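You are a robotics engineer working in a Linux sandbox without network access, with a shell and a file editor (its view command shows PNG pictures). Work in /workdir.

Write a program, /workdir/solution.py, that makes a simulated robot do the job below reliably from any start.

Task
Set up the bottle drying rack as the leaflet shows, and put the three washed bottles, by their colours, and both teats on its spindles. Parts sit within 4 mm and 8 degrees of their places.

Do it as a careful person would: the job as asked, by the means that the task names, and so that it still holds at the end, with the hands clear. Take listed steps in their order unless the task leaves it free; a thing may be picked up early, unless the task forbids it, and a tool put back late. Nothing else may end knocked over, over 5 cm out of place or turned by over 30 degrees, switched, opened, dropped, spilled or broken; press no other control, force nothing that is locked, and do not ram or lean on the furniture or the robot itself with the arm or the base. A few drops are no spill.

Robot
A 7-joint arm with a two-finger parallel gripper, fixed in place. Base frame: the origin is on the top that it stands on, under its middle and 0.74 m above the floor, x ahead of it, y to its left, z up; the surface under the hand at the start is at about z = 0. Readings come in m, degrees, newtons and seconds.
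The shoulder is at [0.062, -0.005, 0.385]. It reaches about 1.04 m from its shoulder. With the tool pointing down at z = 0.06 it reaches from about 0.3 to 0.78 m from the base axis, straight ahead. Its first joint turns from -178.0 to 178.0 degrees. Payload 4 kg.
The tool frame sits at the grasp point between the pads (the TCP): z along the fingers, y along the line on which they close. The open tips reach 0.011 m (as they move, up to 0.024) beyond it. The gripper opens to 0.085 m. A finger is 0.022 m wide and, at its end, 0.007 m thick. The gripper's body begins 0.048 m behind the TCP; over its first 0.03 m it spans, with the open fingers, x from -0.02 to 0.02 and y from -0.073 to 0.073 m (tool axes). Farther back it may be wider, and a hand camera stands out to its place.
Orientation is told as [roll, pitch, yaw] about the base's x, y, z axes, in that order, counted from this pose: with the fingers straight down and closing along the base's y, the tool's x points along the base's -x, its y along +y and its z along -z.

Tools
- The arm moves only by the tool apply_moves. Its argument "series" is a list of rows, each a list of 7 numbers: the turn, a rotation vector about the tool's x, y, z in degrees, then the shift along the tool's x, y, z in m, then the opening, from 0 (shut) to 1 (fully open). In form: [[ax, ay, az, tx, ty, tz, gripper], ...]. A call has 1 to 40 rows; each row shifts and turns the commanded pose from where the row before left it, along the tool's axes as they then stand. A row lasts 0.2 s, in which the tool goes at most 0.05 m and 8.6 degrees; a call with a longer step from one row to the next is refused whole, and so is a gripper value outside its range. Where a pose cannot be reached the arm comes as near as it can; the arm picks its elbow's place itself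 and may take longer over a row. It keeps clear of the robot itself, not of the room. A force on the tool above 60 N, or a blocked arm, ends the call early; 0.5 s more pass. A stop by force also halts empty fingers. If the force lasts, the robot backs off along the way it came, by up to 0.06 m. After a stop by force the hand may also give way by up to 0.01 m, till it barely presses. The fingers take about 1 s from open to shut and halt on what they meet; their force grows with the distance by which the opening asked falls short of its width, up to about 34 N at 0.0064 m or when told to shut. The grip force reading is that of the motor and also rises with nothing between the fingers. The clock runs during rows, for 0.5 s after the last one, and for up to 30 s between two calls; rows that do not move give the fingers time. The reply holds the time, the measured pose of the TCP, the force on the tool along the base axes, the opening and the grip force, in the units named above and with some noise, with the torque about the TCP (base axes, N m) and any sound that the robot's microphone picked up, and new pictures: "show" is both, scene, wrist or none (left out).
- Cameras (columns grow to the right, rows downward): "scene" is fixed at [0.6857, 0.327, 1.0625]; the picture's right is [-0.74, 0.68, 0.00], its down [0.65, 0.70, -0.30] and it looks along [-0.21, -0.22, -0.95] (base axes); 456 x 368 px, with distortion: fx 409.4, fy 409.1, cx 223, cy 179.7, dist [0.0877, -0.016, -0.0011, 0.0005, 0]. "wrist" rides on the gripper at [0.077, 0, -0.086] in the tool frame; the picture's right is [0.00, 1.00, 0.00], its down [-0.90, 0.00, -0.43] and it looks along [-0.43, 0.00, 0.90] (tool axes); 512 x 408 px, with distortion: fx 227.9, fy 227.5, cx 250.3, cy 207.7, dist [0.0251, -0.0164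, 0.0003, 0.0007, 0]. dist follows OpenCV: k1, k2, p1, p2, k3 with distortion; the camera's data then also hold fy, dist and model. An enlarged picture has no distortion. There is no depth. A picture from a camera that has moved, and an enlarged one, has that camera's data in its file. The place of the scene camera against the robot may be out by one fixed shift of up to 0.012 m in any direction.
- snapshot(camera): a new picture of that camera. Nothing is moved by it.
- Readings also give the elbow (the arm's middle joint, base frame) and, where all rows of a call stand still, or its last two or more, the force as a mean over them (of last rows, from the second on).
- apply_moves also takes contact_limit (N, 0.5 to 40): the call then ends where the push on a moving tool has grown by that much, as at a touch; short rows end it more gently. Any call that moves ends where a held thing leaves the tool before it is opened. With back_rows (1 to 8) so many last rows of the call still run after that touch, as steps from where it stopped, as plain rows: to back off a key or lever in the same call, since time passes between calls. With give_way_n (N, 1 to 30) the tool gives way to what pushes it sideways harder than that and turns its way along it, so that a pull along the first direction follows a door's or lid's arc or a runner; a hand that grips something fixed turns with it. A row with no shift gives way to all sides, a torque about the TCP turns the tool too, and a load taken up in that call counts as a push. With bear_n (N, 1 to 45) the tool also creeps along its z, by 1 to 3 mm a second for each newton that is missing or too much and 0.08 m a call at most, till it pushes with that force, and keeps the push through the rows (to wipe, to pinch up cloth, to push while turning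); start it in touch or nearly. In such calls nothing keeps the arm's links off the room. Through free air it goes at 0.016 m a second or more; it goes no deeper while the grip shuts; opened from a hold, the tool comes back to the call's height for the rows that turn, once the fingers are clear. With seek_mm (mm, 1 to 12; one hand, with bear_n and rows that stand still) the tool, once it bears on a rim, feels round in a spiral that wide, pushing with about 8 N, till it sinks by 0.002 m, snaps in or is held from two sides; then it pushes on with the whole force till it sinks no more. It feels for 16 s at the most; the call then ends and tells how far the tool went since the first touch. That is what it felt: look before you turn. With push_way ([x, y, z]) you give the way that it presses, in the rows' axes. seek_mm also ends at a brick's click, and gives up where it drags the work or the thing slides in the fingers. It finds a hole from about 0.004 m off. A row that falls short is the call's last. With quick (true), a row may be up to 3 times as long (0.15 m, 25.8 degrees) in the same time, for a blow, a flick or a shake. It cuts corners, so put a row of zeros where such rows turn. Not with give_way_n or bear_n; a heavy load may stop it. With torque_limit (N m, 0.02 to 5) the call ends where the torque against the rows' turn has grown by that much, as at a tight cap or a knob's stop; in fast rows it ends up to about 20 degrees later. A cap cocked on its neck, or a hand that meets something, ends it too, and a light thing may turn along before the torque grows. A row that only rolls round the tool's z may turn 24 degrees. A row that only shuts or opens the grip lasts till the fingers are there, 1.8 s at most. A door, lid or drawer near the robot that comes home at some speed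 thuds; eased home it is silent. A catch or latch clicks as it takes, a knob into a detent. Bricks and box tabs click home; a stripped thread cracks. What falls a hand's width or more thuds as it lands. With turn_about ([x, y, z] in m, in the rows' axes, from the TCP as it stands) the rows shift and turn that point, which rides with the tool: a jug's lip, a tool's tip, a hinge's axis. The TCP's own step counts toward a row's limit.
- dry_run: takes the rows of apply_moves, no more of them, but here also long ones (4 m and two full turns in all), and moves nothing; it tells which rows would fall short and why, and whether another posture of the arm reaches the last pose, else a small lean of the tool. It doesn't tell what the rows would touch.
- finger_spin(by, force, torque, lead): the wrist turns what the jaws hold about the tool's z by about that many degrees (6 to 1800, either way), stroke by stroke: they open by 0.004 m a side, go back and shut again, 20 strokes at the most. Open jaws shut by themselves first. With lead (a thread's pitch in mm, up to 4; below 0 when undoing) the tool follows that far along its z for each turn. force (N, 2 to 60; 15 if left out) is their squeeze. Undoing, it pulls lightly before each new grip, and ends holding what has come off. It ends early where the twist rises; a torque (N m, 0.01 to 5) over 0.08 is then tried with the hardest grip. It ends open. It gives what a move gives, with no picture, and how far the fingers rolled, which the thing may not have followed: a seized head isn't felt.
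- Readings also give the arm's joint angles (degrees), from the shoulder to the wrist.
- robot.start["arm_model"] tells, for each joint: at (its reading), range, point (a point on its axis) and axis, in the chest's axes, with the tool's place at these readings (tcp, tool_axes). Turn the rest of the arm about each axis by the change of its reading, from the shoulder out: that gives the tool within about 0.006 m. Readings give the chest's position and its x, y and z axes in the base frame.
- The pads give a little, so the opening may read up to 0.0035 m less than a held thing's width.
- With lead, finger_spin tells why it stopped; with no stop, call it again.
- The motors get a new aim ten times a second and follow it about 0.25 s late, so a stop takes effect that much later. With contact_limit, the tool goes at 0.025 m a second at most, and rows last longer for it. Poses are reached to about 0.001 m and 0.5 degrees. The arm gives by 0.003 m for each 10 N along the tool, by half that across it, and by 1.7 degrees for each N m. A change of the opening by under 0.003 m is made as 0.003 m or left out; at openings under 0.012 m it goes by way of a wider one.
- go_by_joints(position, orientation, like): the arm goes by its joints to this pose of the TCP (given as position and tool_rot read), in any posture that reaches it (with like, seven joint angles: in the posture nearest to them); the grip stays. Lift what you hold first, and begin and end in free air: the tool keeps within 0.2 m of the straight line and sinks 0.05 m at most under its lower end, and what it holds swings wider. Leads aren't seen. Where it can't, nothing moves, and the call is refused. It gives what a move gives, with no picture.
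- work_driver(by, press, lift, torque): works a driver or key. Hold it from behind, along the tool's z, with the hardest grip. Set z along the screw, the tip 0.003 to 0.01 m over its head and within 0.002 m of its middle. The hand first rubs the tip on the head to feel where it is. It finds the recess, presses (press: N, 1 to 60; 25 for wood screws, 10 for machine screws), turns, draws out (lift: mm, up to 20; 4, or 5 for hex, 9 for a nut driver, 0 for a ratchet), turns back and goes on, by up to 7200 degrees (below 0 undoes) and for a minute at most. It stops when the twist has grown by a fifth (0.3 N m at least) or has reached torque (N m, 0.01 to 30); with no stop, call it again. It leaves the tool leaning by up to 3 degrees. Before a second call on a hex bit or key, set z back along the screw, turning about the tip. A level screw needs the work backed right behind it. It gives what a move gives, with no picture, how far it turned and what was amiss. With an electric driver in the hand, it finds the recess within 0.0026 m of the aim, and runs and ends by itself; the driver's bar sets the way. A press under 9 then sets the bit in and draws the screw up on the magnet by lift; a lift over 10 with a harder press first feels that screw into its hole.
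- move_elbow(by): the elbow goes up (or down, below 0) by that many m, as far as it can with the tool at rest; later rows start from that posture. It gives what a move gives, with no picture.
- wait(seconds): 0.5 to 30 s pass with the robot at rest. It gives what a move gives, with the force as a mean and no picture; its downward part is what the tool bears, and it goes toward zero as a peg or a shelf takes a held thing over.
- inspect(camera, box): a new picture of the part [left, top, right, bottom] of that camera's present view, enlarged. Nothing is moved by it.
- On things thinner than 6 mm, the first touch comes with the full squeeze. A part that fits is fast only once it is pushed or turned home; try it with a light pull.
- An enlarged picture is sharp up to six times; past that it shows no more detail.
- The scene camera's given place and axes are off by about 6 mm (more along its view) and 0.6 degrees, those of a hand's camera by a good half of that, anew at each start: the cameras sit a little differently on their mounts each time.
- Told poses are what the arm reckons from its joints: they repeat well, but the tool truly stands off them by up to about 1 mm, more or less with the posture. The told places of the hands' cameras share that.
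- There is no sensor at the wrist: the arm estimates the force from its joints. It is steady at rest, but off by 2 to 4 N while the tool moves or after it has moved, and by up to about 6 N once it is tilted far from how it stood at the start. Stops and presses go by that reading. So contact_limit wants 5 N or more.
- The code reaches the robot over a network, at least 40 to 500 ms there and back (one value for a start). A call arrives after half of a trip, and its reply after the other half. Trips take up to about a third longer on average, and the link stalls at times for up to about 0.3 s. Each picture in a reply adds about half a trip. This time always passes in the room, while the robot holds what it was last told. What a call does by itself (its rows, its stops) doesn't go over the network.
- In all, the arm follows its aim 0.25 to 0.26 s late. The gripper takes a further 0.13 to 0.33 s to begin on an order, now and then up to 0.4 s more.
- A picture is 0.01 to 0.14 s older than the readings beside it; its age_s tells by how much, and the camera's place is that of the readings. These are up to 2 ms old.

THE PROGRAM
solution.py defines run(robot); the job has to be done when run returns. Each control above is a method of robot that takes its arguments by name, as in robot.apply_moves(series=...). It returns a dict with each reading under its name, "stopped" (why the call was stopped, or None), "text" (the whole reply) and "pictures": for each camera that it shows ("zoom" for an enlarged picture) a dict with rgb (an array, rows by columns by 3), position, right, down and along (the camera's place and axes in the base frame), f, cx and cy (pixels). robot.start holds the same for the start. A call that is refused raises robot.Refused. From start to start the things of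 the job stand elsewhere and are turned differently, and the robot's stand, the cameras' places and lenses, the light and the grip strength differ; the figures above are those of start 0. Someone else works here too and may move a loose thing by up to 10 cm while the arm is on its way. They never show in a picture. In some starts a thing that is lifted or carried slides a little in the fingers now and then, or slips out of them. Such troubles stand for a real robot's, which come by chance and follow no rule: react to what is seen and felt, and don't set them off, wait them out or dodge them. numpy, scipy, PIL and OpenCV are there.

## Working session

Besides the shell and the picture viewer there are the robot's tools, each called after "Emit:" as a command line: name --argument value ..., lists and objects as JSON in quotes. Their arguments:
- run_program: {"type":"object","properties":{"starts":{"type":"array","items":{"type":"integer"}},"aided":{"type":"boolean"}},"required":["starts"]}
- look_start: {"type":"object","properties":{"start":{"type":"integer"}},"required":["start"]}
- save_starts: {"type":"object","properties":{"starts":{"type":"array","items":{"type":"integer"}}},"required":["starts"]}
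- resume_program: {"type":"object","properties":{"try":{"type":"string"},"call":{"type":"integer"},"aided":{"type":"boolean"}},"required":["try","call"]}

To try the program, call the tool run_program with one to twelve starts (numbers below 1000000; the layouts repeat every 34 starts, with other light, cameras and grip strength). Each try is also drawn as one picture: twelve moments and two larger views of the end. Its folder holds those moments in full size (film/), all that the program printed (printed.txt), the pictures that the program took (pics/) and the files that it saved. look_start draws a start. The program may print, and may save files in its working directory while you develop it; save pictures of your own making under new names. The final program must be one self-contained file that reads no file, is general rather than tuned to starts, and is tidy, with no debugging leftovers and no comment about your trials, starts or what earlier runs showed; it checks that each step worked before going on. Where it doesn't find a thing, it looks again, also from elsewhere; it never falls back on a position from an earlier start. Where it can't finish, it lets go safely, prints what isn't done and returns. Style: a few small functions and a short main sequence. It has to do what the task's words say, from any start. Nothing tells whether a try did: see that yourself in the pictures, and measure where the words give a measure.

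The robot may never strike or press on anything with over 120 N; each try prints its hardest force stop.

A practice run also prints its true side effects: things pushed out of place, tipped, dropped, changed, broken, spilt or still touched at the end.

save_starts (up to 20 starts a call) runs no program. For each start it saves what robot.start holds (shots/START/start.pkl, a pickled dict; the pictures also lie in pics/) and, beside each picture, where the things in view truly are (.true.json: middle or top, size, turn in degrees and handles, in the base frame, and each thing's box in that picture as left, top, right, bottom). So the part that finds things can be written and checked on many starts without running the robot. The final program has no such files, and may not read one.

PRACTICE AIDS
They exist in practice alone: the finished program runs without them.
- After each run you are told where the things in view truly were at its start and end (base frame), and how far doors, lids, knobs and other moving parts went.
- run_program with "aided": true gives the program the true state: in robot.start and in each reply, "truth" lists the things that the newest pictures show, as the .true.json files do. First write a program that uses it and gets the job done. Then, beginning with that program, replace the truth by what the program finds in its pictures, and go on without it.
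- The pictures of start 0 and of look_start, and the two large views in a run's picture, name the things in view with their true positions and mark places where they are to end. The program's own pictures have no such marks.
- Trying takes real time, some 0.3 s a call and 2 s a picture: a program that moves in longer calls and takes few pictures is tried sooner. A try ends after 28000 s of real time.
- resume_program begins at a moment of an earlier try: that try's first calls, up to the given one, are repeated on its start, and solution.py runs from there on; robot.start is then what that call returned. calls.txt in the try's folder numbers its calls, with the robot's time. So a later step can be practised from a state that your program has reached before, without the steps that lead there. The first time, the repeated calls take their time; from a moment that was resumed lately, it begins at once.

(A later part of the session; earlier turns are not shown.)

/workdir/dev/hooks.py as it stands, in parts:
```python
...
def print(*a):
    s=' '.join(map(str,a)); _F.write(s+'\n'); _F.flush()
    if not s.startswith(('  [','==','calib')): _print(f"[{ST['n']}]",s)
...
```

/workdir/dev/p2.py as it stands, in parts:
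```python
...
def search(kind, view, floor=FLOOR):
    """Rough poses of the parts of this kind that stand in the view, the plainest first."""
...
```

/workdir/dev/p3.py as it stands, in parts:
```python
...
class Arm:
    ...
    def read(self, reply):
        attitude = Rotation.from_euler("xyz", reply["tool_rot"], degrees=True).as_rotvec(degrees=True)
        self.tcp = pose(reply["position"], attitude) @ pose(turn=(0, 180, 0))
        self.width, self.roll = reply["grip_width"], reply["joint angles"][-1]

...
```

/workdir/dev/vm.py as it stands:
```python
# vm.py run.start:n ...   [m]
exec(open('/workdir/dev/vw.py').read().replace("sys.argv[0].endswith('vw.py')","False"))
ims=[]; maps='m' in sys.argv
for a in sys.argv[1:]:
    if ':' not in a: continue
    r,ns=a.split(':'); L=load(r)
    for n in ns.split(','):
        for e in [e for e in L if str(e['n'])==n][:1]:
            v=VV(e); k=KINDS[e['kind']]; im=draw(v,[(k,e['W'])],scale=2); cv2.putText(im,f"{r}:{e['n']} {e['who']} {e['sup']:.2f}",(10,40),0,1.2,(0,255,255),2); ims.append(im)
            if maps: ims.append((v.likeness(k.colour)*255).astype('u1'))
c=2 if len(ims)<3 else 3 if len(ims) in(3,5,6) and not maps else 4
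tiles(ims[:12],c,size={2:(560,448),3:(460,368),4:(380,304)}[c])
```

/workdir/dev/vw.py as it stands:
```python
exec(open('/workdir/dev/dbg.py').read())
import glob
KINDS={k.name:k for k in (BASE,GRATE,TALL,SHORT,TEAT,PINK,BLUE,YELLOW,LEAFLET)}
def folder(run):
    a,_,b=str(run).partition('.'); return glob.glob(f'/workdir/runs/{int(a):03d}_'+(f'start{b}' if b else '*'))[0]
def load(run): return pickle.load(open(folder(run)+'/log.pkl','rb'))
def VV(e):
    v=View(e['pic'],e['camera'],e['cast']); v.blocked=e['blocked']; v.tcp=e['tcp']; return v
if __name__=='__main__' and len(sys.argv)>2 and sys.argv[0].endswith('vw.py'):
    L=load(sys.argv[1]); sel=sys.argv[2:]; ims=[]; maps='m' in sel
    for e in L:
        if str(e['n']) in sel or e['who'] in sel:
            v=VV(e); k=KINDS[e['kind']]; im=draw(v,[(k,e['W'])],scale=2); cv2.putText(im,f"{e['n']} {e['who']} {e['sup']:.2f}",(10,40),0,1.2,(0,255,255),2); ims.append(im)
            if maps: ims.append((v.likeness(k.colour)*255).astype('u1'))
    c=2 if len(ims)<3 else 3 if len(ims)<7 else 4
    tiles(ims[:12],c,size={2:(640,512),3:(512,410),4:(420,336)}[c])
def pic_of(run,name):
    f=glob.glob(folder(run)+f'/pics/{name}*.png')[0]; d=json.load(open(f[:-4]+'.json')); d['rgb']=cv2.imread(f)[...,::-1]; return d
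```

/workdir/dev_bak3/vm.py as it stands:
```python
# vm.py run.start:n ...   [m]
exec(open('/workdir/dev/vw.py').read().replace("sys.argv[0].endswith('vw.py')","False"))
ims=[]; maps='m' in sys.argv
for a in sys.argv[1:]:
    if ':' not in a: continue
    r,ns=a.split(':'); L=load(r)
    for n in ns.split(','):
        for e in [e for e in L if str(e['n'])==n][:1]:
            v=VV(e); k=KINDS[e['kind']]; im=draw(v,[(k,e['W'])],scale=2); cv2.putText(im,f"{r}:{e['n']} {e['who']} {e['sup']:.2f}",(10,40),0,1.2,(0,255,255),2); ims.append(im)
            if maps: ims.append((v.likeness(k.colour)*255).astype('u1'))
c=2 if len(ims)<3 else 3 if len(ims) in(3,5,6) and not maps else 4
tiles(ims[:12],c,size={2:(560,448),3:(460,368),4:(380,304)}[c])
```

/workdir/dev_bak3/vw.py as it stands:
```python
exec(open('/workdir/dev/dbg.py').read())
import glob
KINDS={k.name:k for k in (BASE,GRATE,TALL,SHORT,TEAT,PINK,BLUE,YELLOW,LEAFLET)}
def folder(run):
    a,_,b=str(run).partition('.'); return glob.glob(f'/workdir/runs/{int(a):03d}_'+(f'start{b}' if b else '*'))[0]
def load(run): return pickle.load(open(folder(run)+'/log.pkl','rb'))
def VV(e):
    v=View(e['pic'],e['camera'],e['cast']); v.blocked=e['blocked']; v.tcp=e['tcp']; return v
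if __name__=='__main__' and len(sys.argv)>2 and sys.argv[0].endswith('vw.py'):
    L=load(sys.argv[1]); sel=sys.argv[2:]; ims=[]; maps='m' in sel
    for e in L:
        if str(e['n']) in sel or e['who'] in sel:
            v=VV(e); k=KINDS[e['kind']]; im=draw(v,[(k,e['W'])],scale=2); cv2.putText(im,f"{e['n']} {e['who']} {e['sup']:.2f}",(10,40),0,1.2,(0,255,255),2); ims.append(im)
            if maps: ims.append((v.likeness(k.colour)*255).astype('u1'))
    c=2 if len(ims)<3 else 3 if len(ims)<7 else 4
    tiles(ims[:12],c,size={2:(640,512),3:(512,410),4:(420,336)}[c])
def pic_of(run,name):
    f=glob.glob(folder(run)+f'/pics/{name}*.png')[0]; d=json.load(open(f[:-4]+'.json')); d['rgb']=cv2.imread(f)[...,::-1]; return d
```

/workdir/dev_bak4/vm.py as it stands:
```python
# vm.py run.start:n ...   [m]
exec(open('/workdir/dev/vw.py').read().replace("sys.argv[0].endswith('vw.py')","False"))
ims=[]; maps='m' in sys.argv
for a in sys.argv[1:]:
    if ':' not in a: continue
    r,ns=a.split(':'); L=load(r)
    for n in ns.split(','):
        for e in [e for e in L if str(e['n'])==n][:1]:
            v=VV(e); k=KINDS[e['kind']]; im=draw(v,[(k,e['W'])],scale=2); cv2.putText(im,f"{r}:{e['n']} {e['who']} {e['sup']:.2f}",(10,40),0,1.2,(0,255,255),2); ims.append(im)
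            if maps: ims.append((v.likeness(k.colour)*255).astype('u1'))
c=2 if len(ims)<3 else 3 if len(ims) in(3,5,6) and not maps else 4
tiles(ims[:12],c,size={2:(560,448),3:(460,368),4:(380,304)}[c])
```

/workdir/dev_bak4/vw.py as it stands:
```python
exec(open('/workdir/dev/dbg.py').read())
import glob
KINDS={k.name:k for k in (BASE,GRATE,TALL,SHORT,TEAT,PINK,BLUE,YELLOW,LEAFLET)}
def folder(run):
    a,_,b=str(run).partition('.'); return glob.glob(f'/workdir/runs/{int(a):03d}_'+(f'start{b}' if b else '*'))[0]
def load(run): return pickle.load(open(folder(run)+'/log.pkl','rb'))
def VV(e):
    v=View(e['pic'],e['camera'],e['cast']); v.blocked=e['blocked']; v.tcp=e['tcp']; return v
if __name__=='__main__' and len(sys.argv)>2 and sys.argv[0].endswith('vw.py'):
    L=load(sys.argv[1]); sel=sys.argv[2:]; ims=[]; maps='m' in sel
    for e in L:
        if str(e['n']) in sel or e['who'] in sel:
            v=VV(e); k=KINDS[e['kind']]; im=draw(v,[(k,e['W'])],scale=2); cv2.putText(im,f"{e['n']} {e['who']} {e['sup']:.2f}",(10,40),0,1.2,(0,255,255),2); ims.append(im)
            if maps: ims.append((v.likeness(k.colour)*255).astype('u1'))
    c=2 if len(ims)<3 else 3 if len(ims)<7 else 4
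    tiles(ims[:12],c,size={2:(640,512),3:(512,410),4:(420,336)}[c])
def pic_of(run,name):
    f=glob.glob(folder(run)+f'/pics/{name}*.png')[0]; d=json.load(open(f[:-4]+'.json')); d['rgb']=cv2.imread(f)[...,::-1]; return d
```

Emit:
run_program --starts '[3,27,15,16,6,0,12,14]' --aided true

```text
start 3: the program ran to its end; ended at 727 s after 405 calls; force stops 0; side effects: none; picture: runs/031_start3/film.png
truly, at the start (base frame, m): white drip base middle [0.448, -0.356, 0.013], turned -2.0 degrees; green rack grate middle [0.139, -0.36, 0.022], turned 90.0 degrees; tall white spindle middle [0.634, -0.436, 0.051], turned 0.0 degrees; tall white spindle middle [0.634, -0.36, 0.051], turned 0.0 degrees; tall white spindle middle [0.634, -0.284, 0.051], turned 0.0 degrees; short purple spindle middle [0.255, -0.446, 0.028], turned 0.0 degrees; short purple spindle middle [0.255, -0.392, 0.028], turned 0.0 degrees; washed pink bottle middle [0.839, -0.399, 0.054], turned -11.0 degrees; washed blue bottle middle [0.727, -0.284, 0.058], turned 0.0 degrees; washed yellow bottle middle [0.727, -0.436, 0.058], turned 0.0 degrees; washed silicone teat middle [0.255, -0.336, 0.025], turned 0.0 degrees; washed silicone teat middle [0.255, -0.276, 0.025], turned 0.0 degrees; bottle rack leaflet middle [0.542, -0.071, 0.133], turned -2.0 degrees; washed bottle tray middle [0.682, -0.36, 0.007], turned 0.0 degrees
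truly, at the end (base frame, m): white drip base middle [0.442, -0.355, 0.013], turned -5.0 degrees; green rack grate middle [0.442, -0.344, 0.031], turned -5.0 degrees; tall white spindle middle [0.303, -0.294, 0.039], turned 83.0 degrees; tall white spindle middle [0.445, -0.317, 0.068], turned 55.0 degrees; tall white spindle middle [0.404, -0.314, 0.073], turned 90.0 degrees; short purple spindle middle [0.255, -0.446, 0.028], turned 0.0 degrees; short purple spindle middle [0.378, -0.371, 0.045], turned -63.0 degrees; washed pink bottle middle [0.839, -0.399, 0.054], turned -11.0 degrees; washed blue bottle middle [0.727, -0.284, 0.058], turned 0.0 degrees; washed yellow bottle middle [0.727, -0.436, 0.058], turned 0.0 degrees; washed silicone teat middle [0.255, -0.336, 0.025], turned 0.0 degrees; washed silicone teat middle [0.253, -0.276, 0.025], turned 0.0 degrees; grate tray middle [0.183, -0.36, 0.007], turned 0.0 degrees; bottle rack leaflet middle [0.542, -0.071, 0.133], turned -2.0 degrees; washed bottle tray middle [0.682, -0.36, 0.007], turned 0.0 degrees
[136] Setback: the short spindle is not on its seat
[172] Setback: the tall spindle is not on its seat
[192] Setback: the tall spindle is not in the fingers as it was
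[261] Setback: the tall spindle is not on its seat
[273] Setback: the tall spindle has been moved
[286] Setback: the tall spindle has been moved
[299] Setback: the tall spindle has been moved
[312] Setback: the tall spindle has been moved
[325] Setback: the tall spindle has been moved
[338] Setback: the tall spindle has been moved
[351] Setback: the tall spindle has been moved
[364] Setback: the tall spindle has been moved
[377] Setback: the tall spindle has been moved
[390] Setback: the tall spindle has been moved
[403] Setback: the tall spindle has been moved
[405] Not done: tall spindle, tall spindle, tall spindle, short spindle, short spindle, pink bottle, blue bottle, yellow bottle, teat, teat
[405] elbow minx 168 minz 489 side -78..175
[405] end t 726.6 done 1 jams tall11@68 tall11@91 short10@113 tall12@222 tall10@224 tall11@230 tall8@232 tall7@234

start 27: the program ran to its end; ended at 535 s after 291 calls; force stops 0; side effects: none; picture: runs/031_start27/film.png
truly, at the start (base frame, m): white drip base middle [0.332, -0.337, 0.013], turned 1.0 degrees; green rack grate middle [0.039, -0.36, 0.022], turned 90.0 degrees; tall white spindle middle [0.534, -0.436, 0.051], turned 0.0 degrees; tall white spindle middle [0.534, -0.36, 0.051], turned 0.0 degrees; tall white spindle middle [0.534, -0.284, 0.051], turned 0.0 degrees; short purple spindle middle [0.155, -0.446, 0.028], turned 0.0 degrees; short purple spindle middle [0.155, -0.392, 0.028], turned 0.0 degrees; washed pink bottle middle [0.737, -0.297, 0.054], turned -117.0 degrees; washed blue bottle middle [0.626, -0.295, 0.058], turned -178.0 degrees; washed yellow bottle middle [0.627, -0.436, 0.058], turned 0.0 degrees; washed silicone teat middle [0.155, -0.336, 0.025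], turned 0.0 degrees; washed silicone teat middle [0.155, -0.276, 0.025], turned 0.0 degrees; bottle rack leaflet middle [0.419, -0.081, 0.133], turned -6.0 degrees; washed bottle tray middle [0.582, -0.36, 0.007], turned 0.0 degrees
truly, at the end (base frame, m): white drip base middle [0.332, -0.336, 0.013], turned 2.0 degrees; green rack grate middle [0.333, -0.325, 0.031], turned 2.0 degrees; tall white spindle middle [0.259, -0.3, 0.068], turned 32.0 degrees; tall white spindle middle [0.332, -0.298, 0.068], turned 47.0 degrees; tall white spindle middle [0.406, -0.295, 0.068], turned 46.0 degrees; short purple spindle middle [0.396, -0.356, 0.045], turned 34.0 degrees; short purple spindle middle [0.272, -0.36, 0.045], turned -42.0 degrees; washed pink bottle middle [0.259, -0.3, 0.083], turned 95.0 degrees; washed blue bottle middle [0.333, -0.296, 0.083], turned 168.0 degrees; washed yellow bottle middle [0.407, -0.294, 0.083], turned 17.0 degrees; washed silicone teat middle [0.273, -0.36, 0.081], turned 47.0 degrees; washed silicone teat middle [0.397, -0.355, 0.081], turned 85.0 degrees; bottle rack leaflet middle [0.419, -0.081, 0.133], turned -6.0 degrees; grate tray middle [0.083, -0.36, 0.007], turned 0.0 degrees; washed bottle tray middle [0.582, -0.36, 0.007], turned 0.0 degrees
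[291] The rack is set up, with the bottles and teats on it.
[291] elbow minx 70 minz 523 side -123..145
[291] end t 533.0 done 11 jams tall12@71 short10@140 teat10@227 teat8@254

start 15: the program ran to its end; ended at 512 s after 291 calls; force stops 0; side effects: none; picture: runs/031_start15/film.png
truly, at the start (base frame, m): white drip base middle [0.339, -0.255, 0.013], turned 11.0 degrees; green rack grate middle [0.039, -0.31, 0.022], turned 90.0 degrees; tall white spindle middle [0.562, -0.4, 0.051], turned 2.0 degrees; tall white spindle middle [0.559, -0.324, 0.051], turned 2.0 degrees; tall white spindle middle [0.556, -0.248, 0.051], turned 2.0 degrees; short purple spindle middle [0.155, -0.396, 0.028], turned 0.0 degrees; short purple spindle middle [0.155, -0.342, 0.028], turned 0.0 degrees; washed pink bottle middle [0.73, -0.363, 0.054], turned -117.0 degrees; washed blue bottle middle [0.627, -0.265, 0.058], turned 26.0 degrees; washed yellow bottle middle [0.655, -0.396, 0.058], turned 2.0 degrees; washed silicone teat middle [0.155, -0.286, 0.025], turned 0.0 degrees; washed silicone teat middle [0.155, -0.226, 0.025], turned 0.0 degrees; washed bottle tray middle [0.607, -0.322, 0.007], turned 2.0 degrees; bottle rack leaflet middle [0.35, -0.014, 0.133], turned 8.0 degrees
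truly, at the end (base frame, m): white drip base middle [0.339, -0.255, 0.013], turned 11.0 degrees; green rack grate middle [0.336, -0.246, 0.031], turned 11.0 degrees; tall white spindle middle [0.259, -0.234, 0.068], turned 29.0 degrees; tall white spindle middle [0.331, -0.22, 0.068], turned 58.0 degrees; tall white spindle middle [0.404, -0.206, 0.068], turned 133.0 degrees; short purple spindle middle [0.403, -0.267, 0.045], turned 42.0 degrees; washed pink bottle middle [0.258, -0.235, 0.083], turned -149.0 degrees; washed blue bottle middle [0.33, -0.221, 0.083], turned 38.0 degrees; washed yellow bottle middle [0.404, -0.207, 0.083], turned 29.0 degrees; washed silicone teat middle [0.403, -0.267, 0.081], turned -4.0 degrees; washed silicone teat middle [0.282, -0.291, 0.081], turned -4.0 degrees; bottle rack leaflet middle [0.35, -0.014, 0.133], turned 8.0 degrees; grate tray middle [0.082, -0.31, 0.007], turned 0.0 degrees; washed bottle tray middle [0.607, -0.322, 0.007], turned 2.0 degrees
[291] The rack is set up, with the bottles and teats on it.
[291] elbow minx 65 minz 538 side -112..168
[291] end t 510.6 done 11 jams

start 16: the program ran to its end; ended at 477 s after 293 calls; force stops 0; side effects: none; picture: runs/031_start16/film.png
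truly, at the start (base frame, m): white drip base middle [0.332, -0.246, 0.013], turned 3.0 degrees; green rack grate middle [0.039, -0.26, 0.022], turned 90.0 degrees; tall white spindle middle [0.534, -0.336, 0.051], turned 0.0 degrees; tall white spindle middle [0.534, -0.26, 0.051], turned 0.0 degrees; tall white spindle middle [0.529, -0.193, 0.051], turned 102.0 degrees; short purple spindle middle [0.155, -0.346, 0.028], turned 0.0 degrees; short purple spindle middle [0.155, -0.292, 0.028], turned 0.0 degrees; washed pink bottle middle [0.743, -0.311, 0.054], turned 81.0 degrees; washed blue bottle middle [0.603, -0.186, 0.058], turned 162.0 degrees; washed yellow bottle middle [0.627, -0.336, 0.058], turned 0.0 degrees; washed silicone teat middle [0.155, -0.236, 0.025], turned 0.0 degrees; washed silicone teat middle [0.155, -0.176, 0.025], turned 0.0 degrees; bottle rack leaflet middle [0.422, 0.026, 0.133], turned 1.0 degrees; washed bottle tray middle [0.582, -0.26, 0.007], turned 0.0 degrees
truly, at the end (base frame, m): white drip base middle [0.332, -0.247, 0.013], turned 3.0 degrees; green rack grate middle [0.333, -0.238, 0.031], turned 3.0 degrees; tall white spindle middle [0.258, -0.215, 0.068], turned 34.0 degrees; tall white spindle middle [0.405, -0.206, 0.068], turned 64.0 degrees; tall white spindle middle [0.331, -0.211, 0.068], turned -149.0 degrees; short purple spindle middle [0.397, -0.267, 0.045], turned 32.0 degrees; short purple spindle middle [0.273, -0.274, 0.045], turned -42.0 degrees; washed pink bottle middle [0.259, -0.215, 0.083], turned 70.0 degrees; washed blue bottle middle [0.332, -0.21, 0.083], turned 150.0 degrees; washed yellow bottle middle [0.406, -0.206, 0.083], turned 19.0 degrees; washed silicone teat middle [0.273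, -0.274, 0.081], turned 63.0 degrees; washed silicone teat middle [0.395, -0.268, 0.081], turned -13.0 degrees; bottle rack leaflet middle [0.422, 0.026, 0.133], turned 1.0 degrees; washed bottle tray middle [0.582, -0.26, 0.007], turned 0.0 degrees; grate tray middle [0.083, -0.26, 0.007], turned 0.0 degrees
[293] The rack is set up, with the bottles and teats on it.
[293] elbow minx 50 minz 547 side -157..128
[293] end t 476.4 done 11 jams short10@140 teat8@266

start 6: the program ran to its end; ended at 615 s after 335 calls; force stops 0; side effects: none; picture: runs/031_start6/film.png
truly, at the start (base frame, m): white drip base middle [0.46, 0.36, 0.013], turned 180.0 degrees; green rack grate middle [0.761, 0.36, 0.022], turned -90.0 degrees; tall white spindle middle [0.266, 0.436, 0.051], turned 180.0 degrees; tall white spindle middle [0.266, 0.36, 0.051], turned 180.0 degrees; tall white spindle middle [0.266, 0.284, 0.051], turned 180.0 degrees; short purple spindle middle [0.645, 0.446, 0.028], turned -180.0 degrees; short purple spindle middle [0.645, 0.392, 0.028], turned -180.0 degrees; washed pink bottle middle [0.186, 0.356, 0.058], turned -77.0 degrees; washed blue bottle middle [0.173, 0.284, 0.058], turned 180.0 degrees; washed yellow bottle middle [0.065, 0.479, 0.054], turned 28.0 degrees; washed silicone teat middle [0.645, 0.336, 0.025], turned 180.0 degrees; washed silicone teat middle [0.645, 0.276, 0.025], turned 180.0 degrees; bottle rack leaflet middle [0.36, 0.028, 0.133], turned 174.0 degrees
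truly, at the end (base frame, m): white drip base middle [0.459, 0.36, 0.013], turned 180.0 degrees; green rack grate middle [0.458, 0.351, 0.031], turned 180.0 degrees; tall white spindle middle [0.458, 0.324, 0.068], turned -167.0 degrees; tall white spindle middle [0.384, 0.324, 0.068], turned -149.0 degrees; tall white spindle middle [0.532, 0.324, 0.068], turned -166.0 degrees; short purple spindle middle [0.52, 0.384, 0.045], turned 173.0 degrees; short purple spindle middle [0.396, 0.385, 0.045], turned 4.0 degrees; washed pink bottle middle [0.53, 0.325, 0.083], turned -123.0 degrees; washed blue bottle middle [0.457, 0.326, 0.083], turned -89.0 degrees; washed yellow bottle middle [0.383, 0.324, 0.083], turned 89.0 degrees; washed silicone teat middle [0.519, 0.383, 0.081], turned -128.0 degrees; washed silicone teat middle [0.395, 0.384, 0.081], turned -141.0 degrees; washed bottle tray middle [0.218, 0.36, 0.007], turned -180.0 degrees; grate tray middle [0.717, 0.36, 0.007], turned 180.0 degrees; bottle rack leaflet middle [0.36, 0.028, 0.133], turned 174.0 degrees
[130] Setback: the fingers did not close on the short spindle
[335] The rack is set up, with the bottles and teats on it.
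[335] elbow minx 99 minz 406 side -186..115
[335] end t 613.3 done 11 jams teat8@266 teat9@300

start 0: the program ran to its end; ended at 479 s after 289 calls; force stops 0; side effects: none; picture: runs/031_start0/film.png
truly, at the start (base frame, m): white drip base middle [0.498, -0.021, 0.013], turned 134.0 degrees; green rack grate middle [0.722, -0.213, 0.022], turned -135.0 degrees; tall white spindle middle [0.428, 0.211, 0.051], turned 134.0 degrees; tall white spindle middle [0.373, 0.158, 0.051], turned 134.0 degrees; tall white spindle middle [0.318, 0.105, 0.051], turned 134.0 degrees; short purple spindle middle [0.701, -0.07, 0.028], turned 135.0 degrees; short purple spindle middle [0.663, -0.108, 0.028], turned 135.0 degrees; washed pink bottle middle [0.308, 0.225, 0.058], turned 134.0 degrees; washed blue bottle middle [0.254, 0.172, 0.058], turned 134.0 degrees; washed yellow bottle middle [0.308, 0.33, 0.054], turned 73.0 degrees; washed silicone teat middle [0.623, -0.148, 0.025], turned 135.0 degrees; washed silicone teat middle [0.581, -0.19, 0.025], turned 135.0 degrees; bottle rack leaflet middle [0.363, -0.281, 0.133], turned 147.0 degrees; grate tray middle [0.691, -0.182, 0.007], turned 135.0 degrees
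truly, at the end (base frame, m): white drip base middle [0.498, -0.02, 0.013], turned 134.0 degrees; green rack grate middle [0.491, -0.026, 0.031], turned 134.0 degrees; tall white spindle middle [0.472, -0.044, 0.068], turned 132.0 degrees; tall white spindle middle [0.42, 0.009, 0.068], turned 135.0 degrees; tall white spindle middle [0.523, -0.098, 0.068], turned 164.0 degrees; short purple spindle middle [0.472, 0.042, 0.045], turned 176.0 degrees; short purple spindle middle [0.558, -0.048, 0.045], turned -125.0 degrees; washed pink bottle middle [0.524, -0.098, 0.083], turned 86.0 degrees; washed blue bottle middle [0.471, -0.043, 0.083], turned 72.0 degrees; washed yellow bottle middle [0.421, 0.011, 0.083], turned 132.0 degrees; washed silicone teat middle [0.558, -0.048, 0.081], turned -167.0 degrees; washed silicone teat middle [0.473, 0.042, 0.081], turned 178.0 degrees; bottle rack leaflet middle [0.363, -0.281, 0.133], turned 147.0 degrees; grate tray middle [0.691, -0.182, 0.007], turned 135.0 degrees; washed bottle tray middle [0.34, 0.192, 0.007], turned 134.0 degrees
[289] The rack is set up, with the bottles and teats on it.
[289] elbow minx 191 minz 468 side -165..139
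[289] end t 478.3 done 11 jams tall12@51 tall12@96 short10@118 short11@140 teat11@224

start 12: the program ran to its end; ended at 519 s after 292 calls; force stops 0; side effects: none; picture: runs/031_start12/film.png
truly, at the start (base frame, m): white drip base middle [0.497, 0.006, 0.013], turned 134.0 degrees; green rack grate middle [0.722, -0.213, 0.022], turned -135.0 degrees; tall white spindle middle [0.426, 0.191, 0.051], turned 135.0 degrees; tall white spindle middle [0.372, 0.137, 0.051], turned 135.0 degrees; tall white spindle middle [0.29, 0.103, 0.051], turned -175.0 degrees; short purple spindle middle [0.701, -0.07, 0.028], turned 135.0 degrees; short purple spindle middle [0.663, -0.108, 0.028], turned 135.0 degrees; washed pink bottle middle [0.306, 0.203, 0.058], turned 135.0 degrees; washed blue bottle middle [0.221, 0.278, 0.054], turned -11.0 degrees; washed yellow bottle middle [0.36, 0.257, 0.058], turned 135.0 degrees; washed silicone teat middle [0.623, -0.148, 0.025], turned 135.0 degrees; washed silicone teat middle [0.581, -0.19, 0.025], turned 135.0 degrees; washed bottle tray middle [0.338, 0.171, 0.007], turned 135.0 degrees
truly, at the end (base frame, m): white drip base middle [0.495, 0.003, 0.013], turned 136.0 degrees; green rack grate middle [0.487, -0.004, 0.031], turned 136.0 degrees; tall white spindle middle [0.469, -0.023, 0.068], turned 136.0 degrees; tall white spindle middle [0.416, 0.028, 0.068], turned 151.0 degrees; tall white spindle middle [0.522, -0.076, 0.068], turned -159.0 degrees; short purple spindle middle [0.466, 0.062, 0.045], turned -135.0 degrees; short purple spindle middle [0.555, -0.024, 0.045], turned -120.0 degrees; washed pink bottle middle [0.523, -0.077, 0.083], turned -133.0 degrees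; washed blue bottle middle [0.47, -0.022, 0.083], turned 19.0 degrees; washed yellow bottle middle [0.415, 0.028, 0.083], turned -150.0 degrees; washed silicone teat middle [0.555, -0.024, 0.081], turned -169.0 degrees; washed silicone teat middle [0.466, 0.063, 0.081], turned -169.0 degrees; bottle rack leaflet middle [0.425, -0.249, 0.133], turned 136.0 degrees; washed bottle tray middle [0.338, 0.171, 0.007], turned 135.0 degrees; grate tray middle [0.691, -0.181, 0.007], turned 135.0 degrees
[292] The rack is set up, with the bottles and teats on it.
[292] elbow minx 146 minz 466 side -155..197
[292] end t 518.2 done 11 jams tall12@73 short10@139

start 14: the program ran to its end; ended at 494 s after 304 calls; force stops 0; side effects: none; picture: runs/031_start14/film.png
truly, at the start (base frame, m): white drip base middle [0.443, -0.229, 0.013], turned 7.0 degrees; green rack grate middle [0.139, -0.26, 0.022], turned 90.0 degrees; tall white spindle middle [0.634, -0.336, 0.051], turned 0.0 degrees; tall white spindle middle [0.634, -0.26, 0.051], turned 0.0 degrees; tall white spindle middle [0.634, -0.184, 0.051], turned 0.0 degrees; short purple spindle middle [0.255, -0.346, 0.028], turned 0.0 degrees; short purple spindle middle [0.255, -0.292, 0.028], turned 0.0 degrees; washed pink bottle middle [0.841, -0.202, 0.054], turned -93.0 degrees; washed blue bottle middle [0.727, -0.184, 0.058], turned 0.0 degrees; washed yellow bottle middle [0.804, -0.31, 0.054], turned 28.0 degrees; washed silicone teat middle [0.255, -0.236, 0.025], turned 0.0 degrees; washed silicone teat middle [0.255, -0.176, 0.025], turned 0.0 degrees; grate tray middle [0.183, -0.26, 0.007], turned 0.0 degrees
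truly, at the end (base frame, m): white drip base middle [0.438, -0.229, 0.013], turned 5.0 degrees; green rack grate middle [0.437, -0.218, 0.031], turned 5.0 degrees; tall white spindle middle [0.435, -0.191, 0.068], turned 4.0 degrees; tall white spindle middle [0.332, -0.196, 0.073], turned -15.0 degrees; tall white spindle middle [0.133, -0.258, 0.051], turned 30.0 degrees; short purple spindle middle [0.255, -0.346, 0.028], turned 0.0 degrees; short purple spindle middle [0.378, -0.255, 0.045], turned -24.0 degrees; washed pink bottle middle [0.841, -0.202, 0.054], turned -93.0 degrees; washed blue bottle middle [0.727, -0.184, 0.058], turned 0.0 degrees; washed yellow bottle middle [0.804, -0.31, 0.054], turned 28.0 degrees; washed silicone teat middle [0.255, -0.236, 0.025], turned 0.0 degrees; washed silicone teat middle [0.255, -0.176, 0.025], turned 0.0 degrees; grate tray middle [0.183, -0.26, 0.007], turned 0.0 degrees; bottle rack leaflet middle [0.435, 0.017, 0.133], turned -6.0 degrees
[137] Setback: the short spindle is not on its seat
[173] Setback: the tall spindle is not on its seat
[193] Setback: the tall spindle is not in the fingers as it was
[219] Setback: the arm fell short
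[220] Setback: the arm fell short
[246] Setback: the arm fell short
[247] Setback: the arm fell short
[273] Setback: the arm fell short
[274] Setback: the arm fell short
[300] Setback: the arm fell short
[301] Setback: the arm fell short
[301] Setback: there is no place to set the tall spindle down
[301] Setback: there is no place to set the tall spindle down
[301] Setback: there is no place to set the tall spindle down
[304] Not done: tall spindle, tall spindle, tall spindle, short spindle, short spindle, pink bottle, blue bottle, yellow bottle, teat, teat
[304] elbow minx 19 minz 512 side -241..30
[304] end t 493.7 done 1 jams short9@114
```

```bash
cd /workdir; awk '/== short/{f++} f>=1' runs/031_start14/dev.txt | cut -c1-170 | grep -v "grip\|settle\|grate  " | head -48; python3 dev/vm.py 31.14:111,119,123,127,131,135,142,146
```

```text
== short spindle t=155.9 call 97
  [100] measure_loose short spindle sup 0.99 moved [-0.4 -0.6  2.1] err [-0.1  0.2  0.1] lean 0.0/0
  [103] measure_loose short spindle sup 1.00 moved [ 0.1 -0.  -0. ] err [-0.   0.2  0.1] lean 0.0/0
  [105] lower left -0.5 F [1.0, 0.7, -0.4] stop False stance [-56.2 350.6  46.6  -6.1   0.1  -0.1] j7 -46.3
  [111] measure_held  short spindle sup 0.96 moved [-0.4  0.8 -0.5] err [ 0.2  1.  -0.1] lean 0.2/0
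  [114] lower left 12.4 F [0.7, 0.2, 0.2] stop True stance [-38.5 416.8  73.6 -46.6  -0.2   0.1] j7 -73.8
  [115] seek None
  [116] lower left 2.5 F [-4.9, -8.4, 14.9] stop False stance [-38.6 406.6  63.7 -47.   -0.2  -0.5] j7 -73.6
  [120] measure_seated short spindle sup 0.87 moved [-12.7  -0.6  -0.3] err [-0.1  0.2 -0.1] lean 0.1/0
  [123] measure_rack  drip base     sup 0.62 moved [-1.1 -1.4  0.1] err [11.3  1.4 -0.4] lean 0.1/0 yaw -0.3
  [125] measure_seated short spindle sup 0.94 moved [-12.8  -1.2  -0.4] err [ 0.2 -0.2 -0.3] lean 0.1/0
  [127] measure_rack  drip base     sup 0.60 moved [-4.3 -1.7 -0.3] err [ 8.6  1.3 -0.8] lean 0.1/0 yaw -0.3
  [129] measure_seated short spindle sup 0.91 moved [-12.9  -0.6   0.3] err [ 0.1 -0.1  0.4] lean 0.5/0
  [131] measure_rack  drip base     sup 0.66 moved [-1.3 -0.8 -0. ] err [11.3  1.6 -0.5] lean 0.1/0 yaw -0.3
  [133] measure_seated short spindle sup 1.00 moved [-12.4  -0.7   0.6] err [0.4 0.3 0.7] lean 0.2/0
  [135] measure_rack  drip base     sup 0.62 moved [-3.9 -2.   0.2] err [ 8.7  1.2 -0.3] lean 0.2/0 yaw -0.3
  [137] measure_seated short spindle sup 0.84 moved [-12.6  -1.   -0.3] err [ 0.5 -0.4 -0.2] lean 0.2/0
Setback: the short spindle is not on its seat
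  [141] measure_rack  drip base     sup 0.66 moved [-2.7 -1.6  0.2] err [10.2  1.2 -0.3] lean 0.2/0 yaw -0.3
  [142] measure_rack  drip base     sup 0.66 moved [-0.2 -0.1  0.2] err [10.1  1.1 -0.3] lean 0.2/0 yaw -0.3
  [145] measure_seated tall spindle  sup 0.83 moved [-12.6  -1.8  -0.3] err [ 1.1 -0.1 -0.1] lean 0.9/0
  [147] measure_seated tall spindle  sup 0.72 moved [-12.8  -1.8  -0. ] err [ 0.5 -0.  -0. ] lean 0.8/0
  [149] measure_seated tall spindle  sup 0.84 moved [-13.1  -2.    0.7] err [ 0.6 -0.3  0.6] lean 0.2/0
  [151] measure_rack  drip base     sup 0.62 moved [-4.6 -1.3 -0.2] err [ 8.2  1.4 -0.7] lean 0.1/0 yaw -0.3
  [153] measure_seated tall spindle  sup 0.90 moved [-12.4  -1.4   0.6] err [ 0.5 -0.1  0.7] lean 0.1/0
  [155] measure_seated tall spindle  sup 0.88 moved [-12.7  -1.4   0.2] err [ 0.2 -0.5  0.3] lean 0.7/0
  [157] measure_seated tall spindle  sup 0.84 moved [-13.1  -1.4   0.1] err [ 0.1 -0.4  0.1] lean 0.6/0
  [159] measure_rack  drip base     sup 0.65 moved [-1.2 -0.9 -0.1] err [11.5  1.6 -0.6] lean 0.1/0 yaw -0.3
  [161] measure_seated tall spindle  sup 0.92 moved [-12.6  -1.3   0.4] err [0.8 0.3 0.6] lean 0.4/0
  [163] measure_seated tall spindle  sup 0.80 moved [-12.8  -1.5   0.1] err [-0.  -0.1  0.2] lean 0.6/0
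  [165] measure_seated tall spindle  sup 0.78 moved [-12.9  -1.6  -0.4] err [ 0.2  0.1 -0.5] lean 0.6/0
  [167] measure_rack  drip base     sup 0.66 moved [-4.2 -1.7  0.2] err [ 8.7  1.3 -0.3] lean 0.2/0 yaw -0.3
  [169] measure_seated tall spindle  sup 0.83 moved [-12.4  -1.5   0.1] err [1.  0.4 0.3] lean 0.6/0
  [171] measure_seated tall spindle  sup 0.85 moved [-12.7  -1.6   0.4] err [0.4 0.3 0.5] lean 0.3/0
  [173] measure_seated tall spindle  sup 0.76 moved [-11.3  -2.6  -1.1] err [ 1.4 -0.4 -1.2] lean 1.1/0
Setback: the tall spindle is not on its seat
  [177] measure_rack  drip base     sup 0.66 moved [-2.4 -1.7  0.4] err [10.4  1.2 -0.1] lean 0.2/0 yaw -0.3
  [178] measure_rack  drip base     sup 0.66 moved [0.7 0.  0.3] err [11.1  1.2 -0.2] lean 0.2/0 yaw -0.3
== tall spindle t=262.0 call 179
  [182] measure_loose tall spindle  sup 0.72 moved [-1.4  0.4  1.7] err [ 0.  -0.   0.5] lean 1.1/0
  [185] measure_loose tall spindle  sup 0.73 moved [-0.5  0.1  0.4] err [-0.5 -0.   0.8] lean 1.1/0
  [187] lower left -0.9 F [0.7, 0.7, 0.3] stop False stance [-22.5 486.  104.9  -4.6  -0.1   0. ] j7 -37.2
  [193] measure_held  tall spindle  sup 0.29 moved [-9.2  2.7  7.3] err [-4.   2.9  3.1] lean 0.1/28
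  [slide tall spindle [-5.3  0.1 -4.1] tilt 28 fit err [-4.   2.9  3.1] lean 0.1/28 0.29
Setback: the tall spindle is not in the fingers as it was
  [195] lower left 16.9 F [-0.3, -0.4, 1.5] stop True stance [-30.5 666.7  88.4  -1.6  -0.    1.4] j7 -16.6
  [202] measure_rack  drip base     sup 0.64 moved [-1.8 -1.4  0.2] err [10.8  1.3 -0.3] lean 0.2/0 yaw -0.3
  [203] measure_rack  drip base     sup 0.64 moved [-0.4  0.1  0.1] err [10.4  1.4 -0.4] lean 0.2/0 yaw -0.3
```

View /workdir/v/s.png

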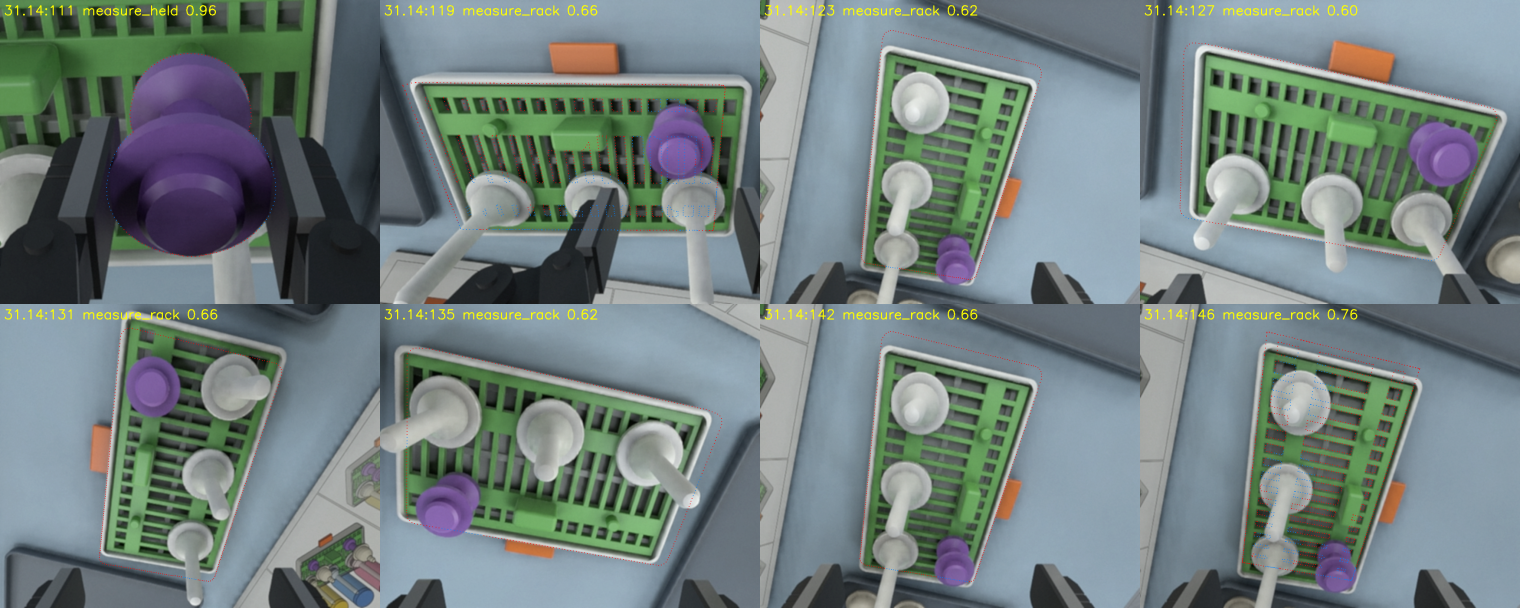

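```bash
cd /workdir; python3 - <<'E'
import glob,re,numpy as np,collections
for f in sorted(glob.glob('runs/03[01]_*/dev.txt')):
    L=open(f).read().split('\n'); o=[]
    for i,l in enumerate(L):
        if '] seek' in l:
            g=lambda s:np.array(re.search(r'stance \[(.*)\]',s)[1].split(),float)
            a,b=g(L[i-1]),g(L[i+1]); d=np.hypot(np.radians(a[0]-b[0])*a[1],a[1]-b[1])
            o.append(f"{l.split('seek ')[1].replace('stopped in row 3: ','')[:14]}:{d:.0f}mm/{a[2]-b[2]:.0f}")
    if o: print(f.split('/')[1],o)
S=collections.defaultdict(list)
for f in glob.glob('runs/02[3-9]_*/dev.txt')+glob.glob('runs/03*/dev.txt'):
    for m in re.finditer(r'\] (\w+) +(drip base|grate) +sup ([\d.]+).*err \[(.*)\]',open(f).read()):
        e=np.array(m[4].split(),float); S[m[1],m[2],np.hypot(*e[:2])<4.5].append(float(m[3]))
for k,v in sorted(S.items()): print(k,len(v),np.percentile(v,[0,1,5,50,95,100]).round(2))
E
grep -h "seek\|^115 " runs/031_start14/calls.txt | head -3; sed -n '114,116p' runs/031_start14/calls.txt | cut -c1-200
```

```text
031_start0 ['it sank and be:4mm/12', 'it sank and be:2mm/12', 'it sank and be:1mm/10', 'it sank and be:1mm/11', 'it sank and be:1mm/8']
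031_start12 ['None:4mm/12', 'None:8mm/10']
031_start14 ['None:10mm/10']
031_start16 ['it sank and be:0mm/11', 'it sank and be:4mm/9']
031_start27 ['it sank and be:2mm/12', 'it sank and be:1mm/10', 'it sank and be:5mm/11', 'it sank and be:4mm/9']
031_start3 ['it sank and be:4mm/12', 'None:1mm/12', 'None:9mm/10', 'None:1mm/1', 'None:7mm/3', 'None:1mm/1']
031_start6 ['None:1mm/9', 'it sank and be:1mm/9']
('calibrate', 'drip base', np.False_) 57 [1. 1. 1. 1. 1. 1.]
('calibrate', 'drip base', np.True_) 99 [0.99 0.99 0.99 1.   1.   1.  ]
('measure_held', 'grate', np.True_) 39 [0.98 0.98 0.98 0.99 1.   1.  ]
('measure_loose', 'grate', np.True_) 76 [1. 1. 1. 1. 1. 1.]
('measure_rack', 'drip base', np.False_) 58 [0.6  0.61 0.62 0.66 0.67 0.69]
('measure_rack', 'drip base', np.True_) 284 [0.84 0.88 0.93 0.98 1.   1.  ]
('measure_rack', 'grate', np.False_) 55 [0.66 0.67 0.69 0.76 0.94 0.96]
('measure_rack', 'grate', np.True_) 1802 [0.36 0.72 0.79 0.94 0.99 1.  ]
('measure_seated', 'grate', np.False_) 20 [0.76 0.76 0.77 0.82 0.84 0.84]
('measure_seated', 'grate', np.True_) 38 [0.75 0.75 0.78 0.89 0.98 0.99]
('sits', 'grate', np.True_) 65 [0.72 0.73 0.74 0.92 0.99 1.  ]
115 198.8 s apply_moves
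114 183.5 s apply_moves
115 198.8 s apply_moves
116 200.4 s apply_moves
```

```bash
cd /workdir; python3 - <<'E'
import numpy as np
np.set_printoptions(precision=0,suppress=True,linewidth=200)
E=np.load('/workdir/runs/031_start14/elb.npy'); print(E[(E[:,0]>203)&(E[:,0]<228)])
E
grep -A26 "== tall spindle t=29" runs/031_start14/dev.txt | cut -c1-170 | head -20; sed -n '/\[12[0-9]\]/,/\[131\]/p' runs/031_start6/dev.txt | cut -c1-170 | tail -9
```

```text
[[ 205.  341. -257.  565.  -80.  577. -338.  113.  -41.   65.  -36.   45.   33.   78.   -8.]
 [ 208.  340. -257.  567.  -80.  576. -337.  114.  -42.   65.  -36.   46.   33.   77.   -8.]
 [ 209.  329. -266.  570.  -91.  550. -326.   58.  -44.   64.  -33.   58.   33.   65.  -24.]
 [ 211.  329. -266.  568.  -91.  549. -326.   53.  -44.   65.  -32.   58.   33.   65.  -24.]
 [ 212.  336. -274.  545.  -94.  549. -327.   14.  -44.   68.  -32.   59.   35.   61.  -26.]
 [ 213.  336. -274.  545.  -94.  549. -327.   14.  -44.   68.  -32.   59.   35.   61.  -26.]
 [ 214.  129. -204.  746. -136.  311. -196.  161.  -69.   32.  -52.  114.   32.   49.   -3.]
 [ 216.  192. -240.  704. -133.  313. -196.   66.  -60.   41.  -39.  120.   46.   35.  -15.]
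 [ 219.  200. -240.  701. -131.  315. -195.   60.  -58.   42.  -38.  120.   47.   33.  -16.]
 [ 220.  353. -248.  558. -105.  571. -259.   28.  -39.   66.  -36.   63.   37.   62.  -18.]
 [ 221.  331. -268.  562.  -92.  550. -326.   43.  -44.   66.  -33.   59.   33.   64.  -25.]
 [ 222.  337. -274.  544.  -94.  550. -327.   14.  -44.   68.  -33.   59.   35.   61.  -26.]
 [ 223.  337. -274.  545.  -94.  549. -326.   14.  -44.   68.  -33.   59.   35.   61.  -26.]
 [ 224.  324. -262.  582.  -91.  550. -326.   84.  -44.   62.  -34.   57.   32.   68.  -25.]
 [ 225.  324. -262.  582.  -91.  550. -326.   83.  -44.   62.  -34.   57.   32.   68.  -25.]
 [ 226.  320. -258.  592.  -89.  550. -326.  105.  -44.   61.  -34.   56.   31.   70.  -24.]
 [ 227.  320. -258.  592.  -89.  550. -326.  105.  -44.   61.  -34.   56.   31.   70.  -24.]]
  [121] measure_seated short spindle sup 0.98 moved [-0.9 -1.5 -0.1] err [-1.6  0.4 -0.2] lean 2.4/0
== short spindle t=226.3 call 121
  [124] measure_loose short spindle sup 1.00 moved [0.9 0.2 2.3] err [-1.   1.3  0.3] lean 0.0/0
  [125] grip 52.0 0.0
  [127] measure_loose short spindle sup 1.00 moved [ 0.3 -0.1 -0.3] err [-0.7  1.2  0. ] lean 0.0/0
  [129] lower left 0.2 F [-1.5, 0.4, 2.0] stop False stance [ 33.9 704.3  47.2  24.3  -0.3   0.2] j7 21.1
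  [130] grip 0.0 30.2
Setback: the fingers did not close on the short spindle
  [131] grip 14.0 0.0
```

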